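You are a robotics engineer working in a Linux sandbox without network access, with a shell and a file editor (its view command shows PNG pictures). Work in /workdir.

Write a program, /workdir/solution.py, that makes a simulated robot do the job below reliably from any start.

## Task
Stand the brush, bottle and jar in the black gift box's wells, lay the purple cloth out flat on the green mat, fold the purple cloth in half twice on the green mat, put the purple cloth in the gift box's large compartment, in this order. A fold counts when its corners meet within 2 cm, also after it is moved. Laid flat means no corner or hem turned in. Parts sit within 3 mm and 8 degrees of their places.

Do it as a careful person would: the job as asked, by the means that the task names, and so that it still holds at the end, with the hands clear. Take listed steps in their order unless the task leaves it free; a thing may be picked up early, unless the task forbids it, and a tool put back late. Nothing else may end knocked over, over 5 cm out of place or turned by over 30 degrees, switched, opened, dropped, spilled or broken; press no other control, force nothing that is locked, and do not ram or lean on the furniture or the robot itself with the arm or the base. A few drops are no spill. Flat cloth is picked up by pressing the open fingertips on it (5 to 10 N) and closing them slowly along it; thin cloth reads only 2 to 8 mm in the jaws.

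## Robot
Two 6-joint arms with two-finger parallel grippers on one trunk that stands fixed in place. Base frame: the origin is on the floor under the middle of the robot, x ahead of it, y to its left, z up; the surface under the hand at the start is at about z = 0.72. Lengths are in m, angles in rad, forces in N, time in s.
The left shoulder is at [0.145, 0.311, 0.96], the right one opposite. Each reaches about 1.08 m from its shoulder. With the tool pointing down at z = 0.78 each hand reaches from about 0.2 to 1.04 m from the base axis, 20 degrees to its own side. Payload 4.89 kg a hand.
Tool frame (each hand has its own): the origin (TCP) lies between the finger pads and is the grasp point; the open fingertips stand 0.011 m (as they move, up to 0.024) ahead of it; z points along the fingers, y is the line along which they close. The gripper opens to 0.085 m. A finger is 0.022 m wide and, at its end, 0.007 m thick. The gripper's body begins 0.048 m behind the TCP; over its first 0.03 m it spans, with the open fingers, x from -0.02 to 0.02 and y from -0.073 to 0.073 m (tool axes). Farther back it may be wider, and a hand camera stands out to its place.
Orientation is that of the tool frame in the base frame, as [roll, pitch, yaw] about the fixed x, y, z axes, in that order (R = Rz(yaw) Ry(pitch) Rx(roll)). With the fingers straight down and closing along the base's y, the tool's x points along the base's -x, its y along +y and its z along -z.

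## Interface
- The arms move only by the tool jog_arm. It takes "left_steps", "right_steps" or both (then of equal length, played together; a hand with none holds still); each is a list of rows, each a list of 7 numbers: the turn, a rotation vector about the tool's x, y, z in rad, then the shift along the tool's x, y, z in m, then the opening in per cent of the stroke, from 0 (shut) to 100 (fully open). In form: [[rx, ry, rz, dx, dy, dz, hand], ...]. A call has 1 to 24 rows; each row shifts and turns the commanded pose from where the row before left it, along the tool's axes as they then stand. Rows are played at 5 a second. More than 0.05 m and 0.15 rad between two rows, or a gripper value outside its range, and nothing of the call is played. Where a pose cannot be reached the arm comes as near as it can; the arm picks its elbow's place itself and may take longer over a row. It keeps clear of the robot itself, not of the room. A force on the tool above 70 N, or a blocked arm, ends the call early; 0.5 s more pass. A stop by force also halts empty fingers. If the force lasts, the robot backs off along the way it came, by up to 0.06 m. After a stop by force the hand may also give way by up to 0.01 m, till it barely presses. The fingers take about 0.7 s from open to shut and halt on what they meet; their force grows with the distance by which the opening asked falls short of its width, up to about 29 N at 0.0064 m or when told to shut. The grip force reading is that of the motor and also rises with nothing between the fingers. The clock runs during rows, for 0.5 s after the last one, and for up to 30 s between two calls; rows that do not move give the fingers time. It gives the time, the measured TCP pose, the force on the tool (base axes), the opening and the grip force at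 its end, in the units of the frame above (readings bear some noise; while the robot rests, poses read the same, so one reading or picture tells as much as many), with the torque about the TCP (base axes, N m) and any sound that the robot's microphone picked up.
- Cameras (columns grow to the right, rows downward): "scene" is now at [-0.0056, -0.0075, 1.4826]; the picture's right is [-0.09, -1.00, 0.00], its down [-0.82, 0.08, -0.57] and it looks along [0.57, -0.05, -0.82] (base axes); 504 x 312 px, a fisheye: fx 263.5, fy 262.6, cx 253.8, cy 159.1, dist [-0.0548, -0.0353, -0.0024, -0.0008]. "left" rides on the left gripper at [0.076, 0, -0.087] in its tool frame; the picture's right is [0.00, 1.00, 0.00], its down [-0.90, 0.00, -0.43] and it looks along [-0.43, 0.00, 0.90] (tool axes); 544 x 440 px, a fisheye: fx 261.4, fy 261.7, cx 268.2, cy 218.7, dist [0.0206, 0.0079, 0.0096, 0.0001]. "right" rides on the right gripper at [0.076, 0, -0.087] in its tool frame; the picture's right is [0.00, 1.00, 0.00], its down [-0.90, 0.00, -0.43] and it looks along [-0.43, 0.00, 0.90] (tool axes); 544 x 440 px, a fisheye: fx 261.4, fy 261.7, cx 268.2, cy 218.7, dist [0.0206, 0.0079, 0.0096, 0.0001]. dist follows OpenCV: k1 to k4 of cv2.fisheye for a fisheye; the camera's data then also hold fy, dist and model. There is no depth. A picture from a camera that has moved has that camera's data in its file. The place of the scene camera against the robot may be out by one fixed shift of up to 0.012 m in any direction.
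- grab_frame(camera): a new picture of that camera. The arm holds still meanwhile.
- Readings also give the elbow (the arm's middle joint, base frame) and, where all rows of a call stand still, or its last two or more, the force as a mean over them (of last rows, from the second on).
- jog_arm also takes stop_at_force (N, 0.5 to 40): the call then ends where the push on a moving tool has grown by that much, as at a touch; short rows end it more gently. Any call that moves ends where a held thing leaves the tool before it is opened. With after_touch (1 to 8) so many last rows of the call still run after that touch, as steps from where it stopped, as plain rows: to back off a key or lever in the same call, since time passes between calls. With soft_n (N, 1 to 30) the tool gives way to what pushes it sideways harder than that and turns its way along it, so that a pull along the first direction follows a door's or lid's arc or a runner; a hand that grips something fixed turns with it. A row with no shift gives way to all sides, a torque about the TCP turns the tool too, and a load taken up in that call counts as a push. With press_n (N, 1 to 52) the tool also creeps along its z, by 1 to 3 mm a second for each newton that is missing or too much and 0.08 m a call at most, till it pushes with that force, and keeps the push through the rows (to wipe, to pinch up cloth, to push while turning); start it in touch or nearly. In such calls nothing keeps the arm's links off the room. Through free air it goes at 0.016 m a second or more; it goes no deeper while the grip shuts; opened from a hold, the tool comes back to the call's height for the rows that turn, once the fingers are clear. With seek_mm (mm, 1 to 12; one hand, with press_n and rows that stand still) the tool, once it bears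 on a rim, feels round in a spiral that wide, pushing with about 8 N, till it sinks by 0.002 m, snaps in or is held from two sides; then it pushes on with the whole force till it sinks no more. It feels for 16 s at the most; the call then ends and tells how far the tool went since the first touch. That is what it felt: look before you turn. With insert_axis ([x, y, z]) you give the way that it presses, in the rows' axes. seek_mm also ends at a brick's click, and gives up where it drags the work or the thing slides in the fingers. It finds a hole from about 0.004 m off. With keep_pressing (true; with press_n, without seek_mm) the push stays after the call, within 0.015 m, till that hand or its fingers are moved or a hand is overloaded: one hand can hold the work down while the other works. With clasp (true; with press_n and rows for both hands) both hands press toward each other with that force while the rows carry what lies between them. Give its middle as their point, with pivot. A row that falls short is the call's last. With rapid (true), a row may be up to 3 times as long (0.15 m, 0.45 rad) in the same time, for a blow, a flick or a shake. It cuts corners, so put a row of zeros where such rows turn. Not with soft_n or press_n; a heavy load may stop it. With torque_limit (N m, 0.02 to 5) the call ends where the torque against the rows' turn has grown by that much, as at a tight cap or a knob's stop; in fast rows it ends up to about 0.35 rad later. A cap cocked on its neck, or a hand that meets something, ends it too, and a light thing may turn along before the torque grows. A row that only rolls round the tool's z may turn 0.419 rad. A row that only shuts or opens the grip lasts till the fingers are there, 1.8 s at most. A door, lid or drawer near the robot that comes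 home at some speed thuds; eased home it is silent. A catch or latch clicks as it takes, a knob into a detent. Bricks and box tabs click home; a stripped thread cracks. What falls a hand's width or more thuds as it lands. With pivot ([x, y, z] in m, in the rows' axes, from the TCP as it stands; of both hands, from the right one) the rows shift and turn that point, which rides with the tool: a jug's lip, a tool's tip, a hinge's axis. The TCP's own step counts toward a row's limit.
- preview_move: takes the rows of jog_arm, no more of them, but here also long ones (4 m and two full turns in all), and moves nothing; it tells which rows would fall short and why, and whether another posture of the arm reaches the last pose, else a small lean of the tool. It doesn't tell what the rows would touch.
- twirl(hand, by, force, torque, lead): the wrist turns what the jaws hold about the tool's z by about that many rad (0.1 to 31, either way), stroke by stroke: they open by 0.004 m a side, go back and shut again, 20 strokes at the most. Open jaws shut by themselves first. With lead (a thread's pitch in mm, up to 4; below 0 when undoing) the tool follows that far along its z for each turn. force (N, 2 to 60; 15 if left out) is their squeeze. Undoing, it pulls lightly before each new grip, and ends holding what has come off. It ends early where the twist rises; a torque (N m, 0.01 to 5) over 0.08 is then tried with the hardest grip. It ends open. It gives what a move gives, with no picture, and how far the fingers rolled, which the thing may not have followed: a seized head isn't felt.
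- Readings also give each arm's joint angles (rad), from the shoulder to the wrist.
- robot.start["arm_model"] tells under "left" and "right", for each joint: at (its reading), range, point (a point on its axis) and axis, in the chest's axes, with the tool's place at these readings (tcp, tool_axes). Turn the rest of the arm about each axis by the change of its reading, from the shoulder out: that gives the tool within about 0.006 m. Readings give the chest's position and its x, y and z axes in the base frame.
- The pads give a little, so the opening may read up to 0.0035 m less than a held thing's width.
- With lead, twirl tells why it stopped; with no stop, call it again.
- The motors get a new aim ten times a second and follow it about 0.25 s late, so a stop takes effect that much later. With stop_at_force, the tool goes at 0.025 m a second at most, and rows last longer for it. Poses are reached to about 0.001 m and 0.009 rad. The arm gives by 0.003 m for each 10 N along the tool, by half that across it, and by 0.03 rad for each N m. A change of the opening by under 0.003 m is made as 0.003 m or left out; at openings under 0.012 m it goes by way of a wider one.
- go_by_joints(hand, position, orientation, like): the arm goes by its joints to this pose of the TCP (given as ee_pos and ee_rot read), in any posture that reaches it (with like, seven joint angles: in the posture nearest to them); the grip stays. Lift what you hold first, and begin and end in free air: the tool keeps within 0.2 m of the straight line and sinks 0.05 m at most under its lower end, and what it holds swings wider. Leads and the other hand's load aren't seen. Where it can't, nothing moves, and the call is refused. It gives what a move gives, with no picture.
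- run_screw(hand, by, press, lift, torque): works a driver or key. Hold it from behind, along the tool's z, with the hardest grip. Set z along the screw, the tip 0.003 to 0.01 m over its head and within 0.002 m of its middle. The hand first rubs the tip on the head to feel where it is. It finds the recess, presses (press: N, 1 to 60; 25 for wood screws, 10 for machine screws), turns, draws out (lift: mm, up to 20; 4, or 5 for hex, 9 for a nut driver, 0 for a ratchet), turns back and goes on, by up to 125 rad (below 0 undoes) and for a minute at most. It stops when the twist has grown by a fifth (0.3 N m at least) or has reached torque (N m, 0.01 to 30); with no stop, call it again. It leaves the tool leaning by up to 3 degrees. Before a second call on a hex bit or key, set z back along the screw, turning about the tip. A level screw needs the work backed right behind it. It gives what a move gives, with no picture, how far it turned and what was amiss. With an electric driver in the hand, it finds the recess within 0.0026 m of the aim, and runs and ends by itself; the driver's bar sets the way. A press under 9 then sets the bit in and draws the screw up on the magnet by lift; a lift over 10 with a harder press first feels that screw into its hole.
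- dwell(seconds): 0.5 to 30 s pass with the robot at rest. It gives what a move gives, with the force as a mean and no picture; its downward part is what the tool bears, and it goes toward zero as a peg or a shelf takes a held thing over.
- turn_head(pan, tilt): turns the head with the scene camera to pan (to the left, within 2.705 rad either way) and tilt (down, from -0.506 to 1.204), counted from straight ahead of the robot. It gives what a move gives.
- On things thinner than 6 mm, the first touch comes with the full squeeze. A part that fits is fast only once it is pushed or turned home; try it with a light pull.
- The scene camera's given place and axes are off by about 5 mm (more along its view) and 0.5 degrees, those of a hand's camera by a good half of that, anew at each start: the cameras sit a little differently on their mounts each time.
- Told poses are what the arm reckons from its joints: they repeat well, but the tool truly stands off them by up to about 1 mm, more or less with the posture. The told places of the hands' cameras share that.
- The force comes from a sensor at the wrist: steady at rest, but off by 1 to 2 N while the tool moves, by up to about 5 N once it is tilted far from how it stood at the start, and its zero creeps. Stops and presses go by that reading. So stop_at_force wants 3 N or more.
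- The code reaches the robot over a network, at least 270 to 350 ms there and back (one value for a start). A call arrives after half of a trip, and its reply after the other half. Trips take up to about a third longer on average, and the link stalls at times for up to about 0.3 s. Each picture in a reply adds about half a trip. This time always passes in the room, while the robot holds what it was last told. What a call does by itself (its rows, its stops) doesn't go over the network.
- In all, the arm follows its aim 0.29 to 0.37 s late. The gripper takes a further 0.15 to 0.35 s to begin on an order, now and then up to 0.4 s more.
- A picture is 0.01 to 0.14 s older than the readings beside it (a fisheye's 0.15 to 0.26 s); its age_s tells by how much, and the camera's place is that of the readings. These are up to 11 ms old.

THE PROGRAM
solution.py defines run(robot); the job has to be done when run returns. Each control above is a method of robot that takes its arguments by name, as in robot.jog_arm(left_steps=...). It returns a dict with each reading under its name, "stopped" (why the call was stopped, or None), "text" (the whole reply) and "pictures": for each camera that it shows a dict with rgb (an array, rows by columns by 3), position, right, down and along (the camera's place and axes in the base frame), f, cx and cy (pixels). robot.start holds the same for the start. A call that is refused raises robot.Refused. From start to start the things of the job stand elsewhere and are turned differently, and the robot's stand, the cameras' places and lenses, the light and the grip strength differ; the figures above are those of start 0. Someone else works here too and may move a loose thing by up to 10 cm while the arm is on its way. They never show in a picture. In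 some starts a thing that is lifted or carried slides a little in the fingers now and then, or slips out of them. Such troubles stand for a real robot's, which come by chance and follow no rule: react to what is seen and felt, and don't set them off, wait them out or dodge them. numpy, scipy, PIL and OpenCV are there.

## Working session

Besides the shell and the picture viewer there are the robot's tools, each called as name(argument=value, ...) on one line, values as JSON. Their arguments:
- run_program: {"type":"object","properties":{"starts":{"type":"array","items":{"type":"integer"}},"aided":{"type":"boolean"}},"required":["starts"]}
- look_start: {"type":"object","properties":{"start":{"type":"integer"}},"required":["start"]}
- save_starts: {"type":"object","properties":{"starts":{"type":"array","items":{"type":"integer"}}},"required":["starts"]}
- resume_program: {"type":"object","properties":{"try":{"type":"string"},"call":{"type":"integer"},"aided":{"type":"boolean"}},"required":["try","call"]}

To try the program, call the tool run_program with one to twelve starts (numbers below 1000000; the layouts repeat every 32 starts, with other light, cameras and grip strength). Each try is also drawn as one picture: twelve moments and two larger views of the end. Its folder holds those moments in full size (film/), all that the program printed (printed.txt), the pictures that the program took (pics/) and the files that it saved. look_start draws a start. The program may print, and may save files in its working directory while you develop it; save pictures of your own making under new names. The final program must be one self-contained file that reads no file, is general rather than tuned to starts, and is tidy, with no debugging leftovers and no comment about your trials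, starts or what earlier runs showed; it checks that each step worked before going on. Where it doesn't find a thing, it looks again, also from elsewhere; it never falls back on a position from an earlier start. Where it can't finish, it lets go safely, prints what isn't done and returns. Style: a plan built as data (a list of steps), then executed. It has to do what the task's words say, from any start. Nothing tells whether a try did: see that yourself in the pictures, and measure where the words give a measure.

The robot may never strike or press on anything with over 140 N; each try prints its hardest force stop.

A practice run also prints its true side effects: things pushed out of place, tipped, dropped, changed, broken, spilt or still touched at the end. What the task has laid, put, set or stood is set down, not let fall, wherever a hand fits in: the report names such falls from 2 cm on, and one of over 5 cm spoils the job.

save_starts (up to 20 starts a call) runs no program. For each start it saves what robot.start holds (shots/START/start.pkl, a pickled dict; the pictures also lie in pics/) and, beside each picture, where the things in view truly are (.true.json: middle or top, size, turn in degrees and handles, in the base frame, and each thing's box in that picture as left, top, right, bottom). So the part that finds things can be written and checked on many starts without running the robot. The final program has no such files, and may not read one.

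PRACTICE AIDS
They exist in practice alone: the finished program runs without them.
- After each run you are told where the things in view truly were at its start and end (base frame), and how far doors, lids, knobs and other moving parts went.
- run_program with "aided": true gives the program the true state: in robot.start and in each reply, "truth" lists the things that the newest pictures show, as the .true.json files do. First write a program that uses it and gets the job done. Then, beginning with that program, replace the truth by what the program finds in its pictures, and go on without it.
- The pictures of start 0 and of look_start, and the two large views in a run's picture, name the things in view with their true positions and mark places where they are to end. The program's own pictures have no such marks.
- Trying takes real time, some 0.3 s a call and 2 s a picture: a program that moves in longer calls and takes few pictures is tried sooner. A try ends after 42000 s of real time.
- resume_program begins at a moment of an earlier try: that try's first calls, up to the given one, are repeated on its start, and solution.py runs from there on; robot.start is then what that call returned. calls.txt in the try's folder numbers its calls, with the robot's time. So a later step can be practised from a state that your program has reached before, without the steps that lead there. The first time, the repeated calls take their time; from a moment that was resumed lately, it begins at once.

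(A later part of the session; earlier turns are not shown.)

```bash
cd /workdir && ls dev t && cat dev/fold.py
```

```text
dev:
aid.py
arms.py
base.py
cloth.py
core.py
dbg.py
e1.py
e10.py
e11.py
e12.py
e13.py
e14.py
e15.py
e16.py
e2.py
e3.py
e4.py
e5.py
e6.py
e7.py
e8.py
e9.py
fold.py
grid.py
mk.sh
mont.py
off.py
old13_cloth.py
old13_fold.py
old13_pinch.py
old16
old_cloth.py
old_core.py
old_pinch.py
old_sheet.py
parts.py
pinch.py
plan.py
room.py
sheet.py
sol_013.py
things.py

t:
a1.py
apex.py
bd.py
bl.py
blunt.py
box3.py
bx.py
c1.py
c2.py
c3.py
c4.py
c5.py
col.py
corn.py
creep.py
crop.py
cu.py
cz.py
dc.py
err.pkl
flat.py
hem.py
hm.py
inl.py
j.py
l19.py
lay.py
lay2.py
m2.py
mock.py
outl.pkl
p1.py
plans.py
prof.py
pv.py
reach.py
seat.py
seat2.py
shear.py
short.py
sides.py
sub.py
top.py
tr.py
trans.py
v1.py
v2.py
v3.py
v4.py
v5.py
w1.py
w2.py
w3.py
wb.py
wells.py
z.py
zoom.py

# ---------------------------------------------------------------- folding and stowing the cloth

class Spoilt(Trouble):
    """The cloth is out of shape, and has to be laid out afresh."""


class Folder:
    """Folds the flat cloth twice and puts it in the box.

    Lifted by a ridge on the line of the fold, the cloth hangs doubled, and is laid down so.
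    """

    def __init__(self, hands):
        self.hands, self.room, self.arms = hands, hands.room, hands.arms
        self.folds = []          # the sides of the cloth on which its folds lie
        self.hang = 0.132        # how far the cloth reaches from the fingers that hold its fold
        self.outline = None

    def second_fold_cost(self, middle, line):
        """How awkward it is to pinch the cloth, folded once, at both ends of a line; allowing for it to lie a little further off."""
        pinches = [Pinch(middle + 0.012 * unit(middle) + side * 0.05 * line, leftward(line), 0.045) for side in (1, -1)]
        left, right = sorted(pinches, key=lambda pinch: -pinch.place @ leftward(unit(middle)))
        return np.clip(self.hands.best_poses(dict(left=left, right=right))[0] - 0.65, 0, 9)

    def stowing_cost(self, middle, spine):
        """How awkward it is to take the cloth, folded twice, by its spine."""
        ways = self.hands.pinch_poses(self.room.box_hand, Pinch(middle + 0.065 * spine, spine, 0.042), 0.0, np.zeros(2))
        return min((cost for cost, _ in ways), default=3.0)

    def warping(self, poses, lead):
        """How much the arms would have to tip a ridge that is held at these poses."""
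        leans = [self.hands.lean_for(hand, q[:2], q[2] - TABLE - fingertip(0), 0.0, q[4:], lead) - q[4:] for hand, q in poses.items()]
        return sum(4 * abs(lean @ leftward(lead)) + max(lean @ lead, 0) for lean in leans)

    def best_laying(self, poses, width, run, sequel):
        """The hands' poses once the held cloth is laid down, the way to lead it and where its middle is to lie.

        `sequel` tells how well a place suits the step that follows.
        """
        room, hands, options, best = self.room, self.hands, [], (np.inf,)
        between, obstacles = np.mean([q[:2] for q in poses.values()], 0), room.obstacles()
        for side, *offset in itertools.product((1, -1), np.linspace(-0.132, 0.132, 12), np.linspace(-0.14, 0.14, 11)):
            lead, spot = side * leftward(unit(poses["left"][:2] - between)), room.spot(*offset)
            inside = room.within_mat(spot + [a * SIDE / 4 * lead + b * width / 2 * leftward(lead) for a in (1, -1) for b in (1, -1)])
            free = free_from(obstacles, spot - lead * run / 2, lead, (SIDE / 4 + 0.02 + run / 2, width / 2))
            options.append((25 * max(0.03 - inside, 0) + 200 * max(0.012 - inside, 0) + 40 * max(0.03 - free, 0)
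                            + 0.5 * length(spot - room.HANDY * room.out), lead, spot))
        for cost, lead, spot in sorted(options, key=lambda each: each[0]):
            ends = {hand: shifted(q, spot + lead * (self.hang - SIDE / 4) - between) for hand, q in poses.items()}
            starts = {hand: shifted(q, -lead * (self.hang + run), self.hang) for hand, q in ends.items()}
            for extra in (lambda: self.warping(ends, lead) + self.warping(starts, lead), lambda: hands.awkward(ends),
                          lambda: 0.5 * hands.awkward(starts), lambda: sequel(spot, lead)):
                cost += extra() if cost < best[0] - 0.05 else 0.05
            if cost < best[0] - 0.05:
                best = (cost, ends, lead, spot)
        DBG.log("     laying", round(best[0], 2), "lead", best[2], "at", best[3])  # dbg
        return best[1:]

    def hem_reaches(self, hand):
        """How far the cloth is seen to reach to either side of the ridge that the hands hold."""
        view, here = self.arms.look(hand), self.hands.fingertips(hand)[:2]
        inward, steps = unit(self.hands.fingertips(OTHER[hand])[:2] - here), np.arange(0.09, 0.175, 0.001)
        lines = here + np.arange(0, 0.045, 0.005)[:, None, None] * inward
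        reaches = []
        for side in (1, -1):
            points = at_height(lines + side * steps[:, None] * leftward(inward), TABLE + 0.004)
            shown = view.shows(points)[:, 25:60].all(1)
            if shown.any():
                reaches.append(steps[0] + 0.001 * np.median((view.sample(purpleness(view), points) > 0).sum(1)[shown]))
        return reaches

    def fold_pinches(self, outline, way, insets, opening):
        """Pinches near both ends of the line that halves the cloth along `way`."""
        first, second = outline.halving(way)
        line = unit(second - first)
        return self.hands.easiest([Pinch(place, leftward(line), opening) for place in (first + insets[0] * line, second - insets[1] * line)])

    def take_fold(self, outline, pinches, how):
        """Pinch up a ridge on the line of the fold, and see that as much cloth lies to either side of it."""
        hands = self.hands
        DBG.log("     take fold", pinches["left"].opening, tuple(how), round(hands.best_poses(pinches)[0], 2))  # dbg
        hands.pinch(pinches, outline, how=how)
        reaches = np.array([reach for hand in HANDS for reach in self.hem_reaches(hand)] or [self.hang])
        DBG.rel("pinched", self.arms, HANDS, pinches["left"].inward, True); DBG.log("     reaches", (reaches * 1000).round())  # dbg
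        if np.ptp(reaches) > 0.017 or not 0.116 < reaches.mean() < 0.145:
            hands.unpinch({hand: pinch.inward for hand, pinch in pinches.items()}, 0.06, 0.0)
            raise Trouble("the fingers did not catch the line of the fold")
        self.hang = reaches.mean() - 0.002

    def lay_doubled(self, width, run, low, sequel):
        """Lift the cloth by the ridge that the hands hold, and lay it on the mat with that fold ahead.

        Its hems are first drawn along for `run`, which takes the slack out of the lower layer.
        """
        arms, hands, hang = self.arms, self.hands, self.hang
        poses = {hand: pose(hands.fingertips(hand), TABLE + 0.028, arms.pose(hand)[3], arms.pose(hand)[4:]) for hand in HANDS}
        ends, lead, hands.seen_at = self.best_laying(poses, width, run, sequel)
        path = [(hang + run + 0.02, hang + 0.03), (hang + run, hang), (hang + 0.55 * run, hang - 0.009), (hang + 0.05 * run, hang - 0.02),
                (0.65 * hang, 0.55 * hang), (0.043, 0.03), (0.022, low + 0.002), (0.0, low)]
        turns = {hand: q[3:] for hand, q in poses.items()}
        lifted, legs = (hands.legs({hand: q[:2] for hand, q in places.items()}, turns, lead, way, line=lead)
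                        for places, way in ((poses, [(0.0, hang + 0.03)]), (ends, path)))
        hands.carry(lifted + legs[:1], step=0.025, rest=3)
        DBG.rel("hanging", arms, HANDS, lead, True)  # dbg
        hands.carry(legs[1:], step=0.025)
        DBG.rel("carried", arms, HANDS, lead, True); DBG.log("       lean", [(arms.pose(hand)[4:] @ np.c_[lead, leftward(lead)]).round(2) for hand in HANDS], [hands.fingertips(hand).round(4) for hand in HANDS])  # dbg
        self.folds.append(lead)

    def look_folded(self, z=TABLE):
        """The folded cloth's outline, and its size across its last fold and along it."""
        count = len(self.folds)
        self.outline = self.hands.find(0.32 - 0.06 * count, turns=(-1.2, 1.2), z=z + 0.0025 * count)
        DBG.state("folded%d" % count, self.room, self.outline, 0.23 - 0.05 * count); DBG.folded(count, self.folds[-1])  # dbg
        return [length(np.subtract(*self.outline.halving(way))) for way in (self.folds[-1], leftward(self.folds[-1]))]

    def look_at_packet(self, z=TABLE):
        """See that the layers of the cloth, folded twice, lie on each other."""
        sizes = self.look_folded(z)
        neat = 0.134 < min(sizes) and max(sizes) < 0.16 and self.outline.gaps.max() < 0.012
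        DBG.log("     neat", neat); neat = neat or V["lenient"]  # dbg
        if not neat:
            raise Spoilt("the corners of the purple cloth do not meet")

    def pat_corners(self, hand=None):
        """Press down the four corners where they lie on each other, for they may be curled."""
        index = (self.outline.outward @ sum(self.folds)).argmin()
        inward = -self.outline.outward[index]
        place = self.outline.corners[index] + 0.021 * inward
        self.hands.pat(hand or self.room.handiest(place), place, inward)

    def fold_once(self, attempt):
        room, hands = self.room, self.hands
        self.folds, outline = [], hands.find()
        DBG.state("flat", room, outline, 0.18)  # dbg
        if outline.flaw() > 0.013 or room.within_mat(outline.points) < 0:
            raise Spoilt("the purple cloth no longer lies flat on the mat")
        options = [self.fold_pinches(outline, way, (0.02, 0.02), V["fold1"][0]) for way in (room.out, room.left)]
        self.take_fold(outline, options[hands.best_poses(options[0])[1] is None], Nip(*V["fold1"][1:3], V["fold1"][3] / (1 + attempt)))
        self.lay_doubled(SIDE, 0.06, 0.004, self.second_fold_cost)
        hands.let_go(HANDS, 0.04, 0.045 * self.folds[0], 0.003)
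        across, along = self.look_folded()
        if not (0.138 < across < 0.158 and 0.275 < along < 0.308):
            raise Spoilt("the first fold is askew")

    def fold_again(self, attempt):
        hands = self.hands
        if len(self.folds) != 1:
            raise Spoilt("the second fold was broken off")
        if attempt:
            self.look_folded()
        pinches = self.fold_pinches(self.outline, self.folds[0], (0.026, 0.02), V["fold2"][0])
        self.take_fold(self.outline, pinches, Nip(*V["fold2"][1:3], V["fold2"][3] / (1 + attempt)))
        self.lay_doubled(SIDE / 2, V["run"], 0.006, self.stowing_cost)
        hands.let_go(HANDS, 0.022, 0.004 * self.folds[1])
        self.look_folded()
        DBG.closeup("fold2", hands, self.outline.middle - 0.05 * sum(self.folds), 0.07)  # dbg
        self.pat_corners()
        self.look_at_packet()

    def best_stowing(self, hand, hang, aside):
        """Where in the compartment the fingers that hold the spine are to end, the hand's yaw and lean there, and the turn."""
        room, arms, hands = self.room, self.arms, self.hands
        home, start, obstacles, options = room.box(COMPARTMENT), arms.pose(hand), room.obstacles(), []
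        for quarter in range(4):
            lead = heading(bearing(room.box.axes[:, 0]) + quarter * np.pi / 2)
            turn = bearing(lead) - bearing(self.folds[1])
            finish = home[:2] + (hang - 0.069) * lead + aside * leftward(lead)
            yaw, lean = arms.unwound(hand, pose(finish, TABLE, start[3] + turn))[3], turned(UP * turn)[:2, :2] @ start[4:]
            last, first = (hands.reaching(hand, finish - back * lead, height, yaw, lean, line=lead) for back, height in ((0.0, 0.02), (0.18, 0.16)))
            cost = sum(length(q[4:]) + 2 * abs((q[4:] - lean) @ leftward(lead)) for q in (last, first)) + 0.2 * abs(yaw - start[3]) \
                + 2 * max(arms.twist(hand, last) - 2.5, 0) + 3 * (quarter == 2) + 100 * max(0.004 - clearance(shifted(last, 0.014 * lead), 0.02, obstacles), 0)
            options.append((cost, finish, np.append(yaw, lean), turn))
        DBG.log("     stowing", [round(float(each[0]), 2) for each in options])  # dbg
        return min(options, key=lambda each: each[0])[1:]

    def stow(self, attempt):
        room, arms, hands = self.room, self.arms, self.hands
        hand = min(HANDS, key=lambda hand: max(arms.stretch(hand, pose(xy, TABLE + 0.05)) for xy in (room.box.place, self.outline.middle)))
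        DBG.log("     stow hand", hand, "box hand", room.box_hand)  # dbg
        room.find_box(hand)
        if attempt:
            self.look_at_packet()
        hems, edge = self.outline.halving(self.folds[1])
        spine = self.folds[1] = unit(edge - hems)
        hands.pinch({hand: Pinch(hems + (self.hang + 0.012) * spine, -spine, 0.042, 0.018)}, self.outline, how=Nip(6) if attempt > 1 else Nip(0, 0.0, 0.002))
        DBG.rel("pinched3", arms, [hand], spine, True)  # dbg
        here, start, home = hands.fingertips(hand)[:2], arms.pose(hand), room.box(COMPARTMENT)
        hang, floor = (here - hems) @ spine, home[2] - TABLE
        finish, holding, turn = self.best_stowing(hand, hang, (here - hems) @ leftward(spine))
        self.folds = [turned(UP * turn)[:2, :2] @ fold for fold in self.folds]
        lead, wall = self.folds[1], hang + 0.026
        path = [(wall + 0.03, hang + 0.11), (wall + 0.03, hang + 0.025), (wall - 0.015, hang), (wall - 0.05, 0.75 * hang),
                (0.048, 0.032), (0.018, 0.012), (0.0, 0.007)]
        legs = hands.legs({hand: finish}, {hand: holding}, lead, [(back, floor + height) for back, height in path], line=lead)
        lifted = hands.legs({hand: here}, {hand: start[3:]}, spine, [(0.3 * hang, 0.7 * hang), (0.5 * hang, hang + 0.02), (0.5 * hang, hang + 0.12)])
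        try:
            hands.carry(lifted + legs[:1], step=0.025, rest=2)
            DBG.rel("hanging3", arms, [hand], lead, True)  # dbg
            hands.draw_out(legs[1:])
        except Trouble as trouble:
            raise Spoilt(trouble) from None
        DBG.rel("carried3", arms, [hand], lead, True)  # dbg
        hands.seen_at = home[:2]
        hands.let_go([hand], 0.02, 0.014 * lead, 0.004)
        self.look_folded(home[2])
        self.pat_corners(hand)
        self.look_at_packet(home[2])
        DBG.log("off lead/left", ((self.outline.middle - home[:2]) @ np.c_[lead, leftward(lead)] * 1000).round()); DBG.closeup("stowed", hands, self.outline.middle - 0.04 * sum(self.folds), 0.125)  # dbg
        if np.abs((room.box.inverse()(at_height(self.outline.points, home[2])) - COMPARTMENT)[:, :2]).max() > 0.1:
            raise Trouble("the purple cloth does not lie wholly in the compartment")
```

```bash
cd /workdir && cat dev/pinch.py
```

```text
# ---------------------------------------------------------------- hands on the cloth

# The fingers are set down round `place`, `opening` apart along `inward`, and meet `shift` further that way.
# They may be turned off that line by up to `swing`, and are tipped to point inward by `tip`.
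Pinch = namedtuple("Pinch", "place inward opening shift swing tip", defaults=[0.0, 0.0, 0.0])

# The fingers bear on the cloth with `press` while they close by `gather`; then they rise by `ease`, and shut.
Nip = namedtuple("Nip", "press gather ease", defaults=[STROKE, 0.0])


def pinch_at(edge, inward, margin, opening, swing=0.7):
    """A pinch whose outer finger starts `margin` inside the cloth's edge, while the inner one stands still."""
    return Pinch(edge + (margin + opening / 2) * inward, inward, opening, opening / 2, swing)


def tipped(turn, lead, tip):
    """A hand's yaw and lean with its fingers tipped to point back from the way `lead`, which lowers the finger ahead."""
    axes = turned(at_height(leftward(lead), 0) * tip) @ frame_of(pose((0, 0), 0, turn[0], turn[1:])).axes
    q = pose_of(Frame((0, 0, 0), axes))
    return np.append(turn[0] + wrap(q[3] - turn[0]), q[4:])


def trailing(hang, run):
    """A path of (way still to go, height) that sweeps the hem of hanging cloth along for `run`, and lays it out."""
    return [(hang + run + 0.02, hang + 0.03), (hang + run, hang - 0.008),
            (0.9 * hang + 0.25 * run, 0.9 * hang - 0.008), (0.45 * hang, 0.42 * hang)]


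class Pincher:
    """Looks at the cloth, pinches it up, carries it and lets it go."""

    def __init__(self, room):
        self.room, self.arms = room, room.arms
        self.seen_at = None

    def holds(self, hand):
        return self.arms.grip[hand] == 0 and self.arms.opening(hand) > 0.0012

    def holding(self):
        return [hand for hand in HANDS if self.holds(hand)]

    def fingertips(self, hand):
        return self.arms.frame(hand)(UP * fingertip(self.arms.opening(hand)))

    def watch(self, hand, xy, height=0.33, turns=(0.0,), z=TABLE + 0.002):
        """The cloth's outline as one hand's camera shows it from above xy, or None."""
        room, arms, views = self.room, self.arms, []
        for turn in sorted(turns, reverse=bool(arms.pose(hand)[3] > arms.azimuth(hand, xy))):
            yaw = arms.azimuth(hand, xy) + turn
            over = pose(xy + heading(yaw) * (0.066 - 0.12 * height), TABLE + height, yaw)
            room.bring({hand: over}, STROKE, staying=self.holding())
            views.append(arms.look(hand))
        return cloth_outline(views, xy, z=z)

    def find(self, height=0.33, **how):
        """The whole outline of the cloth, which lies free; looked for ever further afield."""
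        room, xy = self.room, self.seen_at
        elsewhere = [room.spot(room.middle + out, along) for along in (-0.3, 0.05, 0.4) for out in (0.1, -0.12)]
        if xy is None:
            outline = cloth_outline(room.head_views(), room.mat, 0.8, 0.004)
            xy = elsewhere.pop(0) if outline is None else outline.centre
        for _ in range(10):
            outline = self.watch(room.handiest(xy), xy, height, **how)
            if outline is not None and not outline.cut_off:
                self.seen_at = outline.centre
                return outline
            if outline is not None:
                xy, height = outline.centre, min(height + 0.05, 0.45)
            elif elsewhere:
                xy, height = elsewhere.pop(0), 0.38
        self.seen_at = None
        raise Trouble("the purple cloth is not in sight")

    def tips_at(self, xy, height, turn, opening):
        """The pose with this yaw and lean that has the fingertips over xy, the lowest of them `height` above the table."""
        axes = frame_of(pose(xy, 0, turn[0], turn[1:])).axes
        rise = np.abs(axes[2, :2]) @ (0.011, opening / 2 + 0.007)
        return np.append(at_height(xy, TABLE + height + rise) - axes[:, 2] * fingertip(opening), turn)

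    def leaning(self, hand, xy, height, turn=(0.0, 0.0, 0.0), opening=0.0, line=None):
        """The same, leaning further where the arm needs it: along `line` if a little will do, else outward."""
        outward, steps = unit(xy - self.arms.shoulder[hand][:2]), np.arange(0, 0.9 + 2 * min(height, 0.15), 0.02)[:, None]
        leans = steps * outward if line is None else np.vstack([steps[:40] * line * np.sign(line @ outward), steps * outward])
        for lean in leans:
            q = self.tips_at(xy, height, turn + np.append(0, lean), opening)
            if self.arms.stretch(hand, q) <= 0:
                break
        return q

    def reaching(self, hand, xy, height, turn, opening=0.0, line=None):
        """The same, and higher where the gripper would meet something."""
        obstacles = self.room.obstacles()
        for extra in np.arange(0, 0.1, 0.004):
            q = self.leaning(hand, xy, height + extra, turn, opening, line)
            if self.arms.clear_of(hand, q, opening, obstacles) > -0.003:
                break
        return q

    def awkward(self, poses, across=np.eye(2)):
        """How ill it suits the arms to have the hands at these poses; only their lean `across` counts."""
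        arms, obstacles = self.arms, self.room.obstacles()
        reached = {hand: arms.within_reach(hand, q) for hand, q in poses.items()}
        cost = 20 * max(0.045 - arms.apart(reached), 0) if len(poses) > 1 else 0.0
        for hand, q in reached.items():
            tool = frame_of(q)
            free = arms.clear_of(hand, shifted(q, z=0.02 * abs(tool.axes[2, 1])), 0.04, obstacles)
            nearest = min(q[0], tool(-UP * arms.WRIST_BACK)[0] + 0.03)
            cost += 2 * length(q[4:] @ across) ** 2 + 40 * length(q[:2] - poses[hand][:2]) + 5 * max(arms.twist(hand, poses[hand]) - 2.6, 0) \
                + 8 * max(arms.cramp(hand, q) + 0.02, 0) + 8 * max(0.3 - nearest, 0) + 80 * max(0.01 - free, 0)
        return cost

    def pinch_poses(self, hand, pinch, turn, least):
        """The ways to set both fingertips down for a pinch that is to be turned later, each with its cost."""
        arms, obstacles, xy = self.arms, self.room.obstacles(), pinch.place
        swings = [swing for swing in (0.0, -0.2, 0.2, -0.4, 0.4, -0.7, 0.7) if abs(swing) <= pinch.swing]
        for swing, side in itertools.product(swings, (-1, 1)):
            yaw = arms.unwound(hand, pose(xy, TABLE, bearing(pinch.inward) + swing + side * np.pi / 2))[3]
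            way = heading(yaw) * np.sign(heading(yaw) @ (xy - arms.shoulder[hand][:2]))
            way *= -1 if arms.cramp(hand, pose(xy, TABLE + 0.02)) > 0 else 1
            for lean in way * (way @ least + np.arange(0, 0.9, 0.04)[:, None]):
                q = self.tips_at(xy, self.room.floor(xy), tipped(np.append(yaw, lean), -pinch.inward, pinch.tip), pinch.opening)
                if arms.stretch(hand, shifted(q, z=0.015)) <= -0.004 and arms.cramp(hand, q) <= 0:
                    free = arms.clear_of(hand, q, pinch.opening, obstacles)
                    twist = max(arms.twist(hand, q), arms.twist(hand, shifted(q, yaw=turn)))
                    if free > 0.004 and twist < arms.ROLL - 0.1:
                        yield 2 * abs(swing) + length(lean) + 0.15 * twist + 50 * max(0.01 - free, 0), q
                    break

    def gap_after(self, pinches, poses):
        """The room between the arms once these pinches are made, and lifted a little."""
        arms, holders = self.arms, {hand: self.arms.pose(hand) for hand in self.holding()}
        if len({**holders, **poses}) < 2:
            return np.inf
        return min(arms.apart({**holders, **{hand: arms.within_reach(hand, shifted(q, pinches[hand].shift * pinches[hand].inward, z))
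                                             for hand, q in poses.items()}}) for z in (0.0, 0.12))

    def best_poses(self, pinches, turn=0.0):
        """How awkward the pinches are at the least, and the poses for them; None if they cannot be made.

        Hands that come close lean their wrists apart.
        """
        middle, best = np.mean([pinch.place for pinch in pinches.values()], 0), (np.inf, None)
        for lean in (0.0, 0.15, 0.3)[:2 * len(pinches) - 1]:
            choices = itertools.product(*(self.pinch_poses(hand, pinch, turn, lean * unit(middle - pinch.place)) for hand, pinch in pinches.items()))
            for cost, poses in sorted(((sum(costs), dict(zip(pinches, poses))) for costs, poses in (zip(*each) for each in choices)),
                                      key=lambda each: each[0])[:40]:
                if cost < best[0]:
                    gap = self.gap_after(pinches, poses)
                    cost += 20 * max(0.03 - gap, 0)
                    if gap > -0.005 and cost < best[0]:
                        best = (cost, poses)
            if best[0] < 0.9 and self.gap_after(pinches, best[1]) > 0.03:
                break
        return best

    def easiest(self, pinches):
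        """The pinches shared out among the hands in the least awkward way."""
        shares = [dict(zip(hands, pinches)) for hands in (HANDS, HANDS[::-1])]
        return min(shares, key=lambda share: self.best_poses(share)[0])

    def still_there(self, hand, outline, xy):
        """Whether the hand's camera shows the cloth round xy where the outline has it."""
        view, chart = self.arms.look(hand), Chart(xy, 0.07, 0.005, TABLE + 0.003)
        depth = outline.depth(chart.points[..., :2].reshape(-1, 2)).reshape(chart.size, -1)
        telling = view.shows(chart.points) & (np.abs(depth) > 0.007)
        wrong = ((view.sample(purpleness(view), chart.points) > 0) != (depth > 0))[telling]
        wrong.sum() > 3 and DBG.log("     still there", wrong.sum(), telling.sum())  # dbg
        return wrong.sum() <= 0.05 * telling.sum() + 3

    def approach(self, poses, openings, outline=None):
        """Bring the fingertips to just above their places; given an outline, see that the cloth has not been moved."""
        arms, obstacles = self.arms, self.room.obstacles()
        heights = {hand: next((z for z in (0.07, 0.1) if arms.clear_of(hand, shifted(q, z=z), STROKE, obstacles) > 0.008), 0.13) for hand, q in poses.items()}
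        self.room.bring({hand: shifted(q, z=heights[hand]) for hand, q in poses.items()}, STROKE, staying=self.holding())
        if outline and not all(self.still_there(hand, outline, q[:2]) for hand, q in poses.items()):
            raise Trouble("the purple cloth has been moved")
        arms.set_grips(openings, 1)
        arms.move({hand: [shifted(q, z=0.035), shifted(q, z=0.016)] for hand, q in poses.items()}, rest=2)

    def touch_down(self, hands, force=4):
        """Lower the hands till one of them bears."""
        self.arms.move({hand: [shifted(self.arms.pose(hand), z=-0.035)] for hand in hands}, step=0.008, stop_at_force=force)

    def stroking(self, hand, inward, gaps, shift):
        """Rows that set the fingers to these gaps along the table, and move the hand inward by `shift` of each change."""
        q, line = self.arms.pose(hand), self.arms.frame(hand).axes[:, 1]
        level = line[:2] * np.sign(line[:2] @ inward)
        return [(shifted(q, level * shift * (gaps[0] - gap), fingertip(gap) - fingertip(gaps[0]) - abs(line[2]) * (gaps[0] - gap) / 2), gap) for gap in gaps]

    def close_fingers(self, pinches, by, rise=0.0, **options):
        """Close the fingers along the cloth till they are nearer `by` so much than they were set down, or shut."""
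        spans = {hand: (min(self.arms.opening(hand), pinch.opening), max(pinch.opening - by, 0.0)) for hand, pinch in pinches.items()}
        count = max(int(np.ceil(np.ptp(span) / 0.0055)) for span in spans.values())
        shares = np.concatenate([np.zeros(2 if rise else 4), np.linspace(0, 1, count + 1), np.ones(3)])
        rows = {hand: self.stroking(hand, pinch.inward, np.interp(shares, (0, 1), spans[hand]), pinch.shift / pinch.opening)
                for hand, pinch in pinches.items()}
        return self.arms.play({hand: [(shifted(q, z=rise), gap) for q, gap in rows[hand]] for hand in rows}, **options)

    def nip(self, pinches, how):
        """Press the open fingertips on the cloth, close them along it and lift; returns the hands that missed."""
        arms = self.arms
        self.touch_down(pinches)
        if how.gather and self.close_fingers(pinches, how.gather, press_n=how.press):
            self.close_fingers(pinches, how.gather, press_n=how.press)
        DBG.log("     press", tuple(how), [(hand, arms.readings[hand + "_force"], arms.readings[hand + "_moment"], round(float(self.fingertips(hand)[2] - TABLE), 4), arms.opening(hand)) for hand in pinches])  # dbg
        if how.ease:
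            self.close_fingers(pinches, STROKE, how.ease)
            DBG.log("     shut", [(hand, arms.readings[hand + "_force"], round(float(self.fingertips(hand)[2] - TABLE), 4), arms.opening(hand)) for hand in pinches])  # dbg
        with contextlib.suppress(Slip):
            arms.move({hand: [shifted(arms.pose(hand), z=0.015)] for hand in pinches}, step=0.008, rest=1)
        DBG.log("     nip", [(hand, arms.pose(hand)[3:].round(2).tolist(), arms.opening(hand), arms.squeeze(hand)) for hand in pinches])  # dbg
        return [hand for hand in pinches if not self.holds(hand)]

    def pinch(self, pinches, outline=None, turn=0.0, how=Nip(7)):
        """Take hold of the cloth. With an outline, that is done exactly there; else a hand that misses has a wider try."""
        arms, poses = self.arms, self.best_poses(pinches, turn)[1]
        if poses is None:
            raise Trouble("there is no room to pinch the purple cloth")
        self.approach(poses, {hand: pinches[hand].opening for hand in poses}, outline)
        missed = self.nip(pinches, how)
        if missed and outline is None:
            wider = {hand: pinches[hand]._replace(opening=pinches[hand].opening + 0.012, shift=pinches[hand].shift * 1.25) for hand in missed}
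            arms.set_grips({hand: wider[hand].opening for hand in missed})
            arms.move({hand: [shifted(poses[hand], pinch.shift / 4 * pinch.inward, 0.016)] for hand, pinch in wider.items()}, rest=1)
            missed = self.nip(wider, Nip(how.press + 2))
        elif missed and how.gather:
            self.unpinch({hand: pinch.inward for hand, pinch in pinches.items()}, 0.055, 0.0)
        if missed:
            raise Trouble("the fingers missed the purple cloth")

    def carry(self, legs, **options):
        """Take the hands through legs of {hand: pose}, and see that they still hold the cloth."""
        self.arms.move({hand: [leg[hand] for leg in legs] for hand in legs[0]}, **options)
        if not all(self.holds(hand) for hand in legs[0]):
            raise Slip("the purple cloth slipped from the fingers")

    def legs(self, ends, turns, lead, path, **how):
        """The poses along a path of (way still to go, height, tip) to `ends`, with each hand's yaw and lean as in `turns`."""
        return [{hand: self.reaching(hand, end - lead * back, height, tipped(turns[hand], lead, sum(tip)), **how)
                 for hand, end in ends.items()} for back, height, *tip in path]

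    def draw_out(self, legs):
        self.carry(legs[:1], rest=2)
        self.carry(legs[1:], step=0.025)

    def shake(self, hands):
        arms, swing = self.arms, 0.09 * self.room.out
        arms.play({hand: [(arms.within_reach(hand, shifted(arms.pose(hand), -swing * k)), 0.0) for k in (1, 0, 1, 0, 0)]
                   for hand in hands}, rapid=True)

    def let_go(self, hands, opening=0.045, ahead=(0.0, 0.0), rise=0.0):
        arms = self.arms
        arms.play({hand: [(arms.within_reach(hand, shifted(arms.pose(hand), np.multiply(ahead, share), rise * share)), opening)
                          for share in (0.0, 0.0, 0.25, 0.5, 0.75, 1.0)] for hand in hands})
        arms.move({hand: [arms.pose(hand) - np.append(0.05 * arms.frame(hand).axes[:, 2], np.zeros(3))] for hand in hands}, step=0.02)

    def unpinch(self, inwards, opening, shift, press=4):
        """Press the fingertips down and open them, the hand moving outward by `shift` of that, which smooths a ridge."""
        arms = self.arms
        self.touch_down(inwards, 3)
        gaps = np.concatenate([[0.0], np.linspace(0.012, opening, 7), [opening]])
        rows = {hand: self.stroking(hand, inward, gaps, shift) for hand, inward in inwards.items()}
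        arms.play({hand: [(rows[hand][0][0], arms.grip[hand])] * 2 + rows[hand][1:] for hand in rows}, press_n=press)
        DBG.log("     unpinch", [(hand, np.round(arms.readings[hand + "_force"], 1), round(self.fingertips(hand)[2] - TABLE, 4)) for hand in inwards])  # dbg
        with contextlib.suppress(Slip):
            arms.move({hand: [shifted(arms.pose(hand), z=0.015)] for hand in inwards})
        arms.move({hand: [shifted(arms.pose(hand), z=0.035)] for hand in inwards})
```

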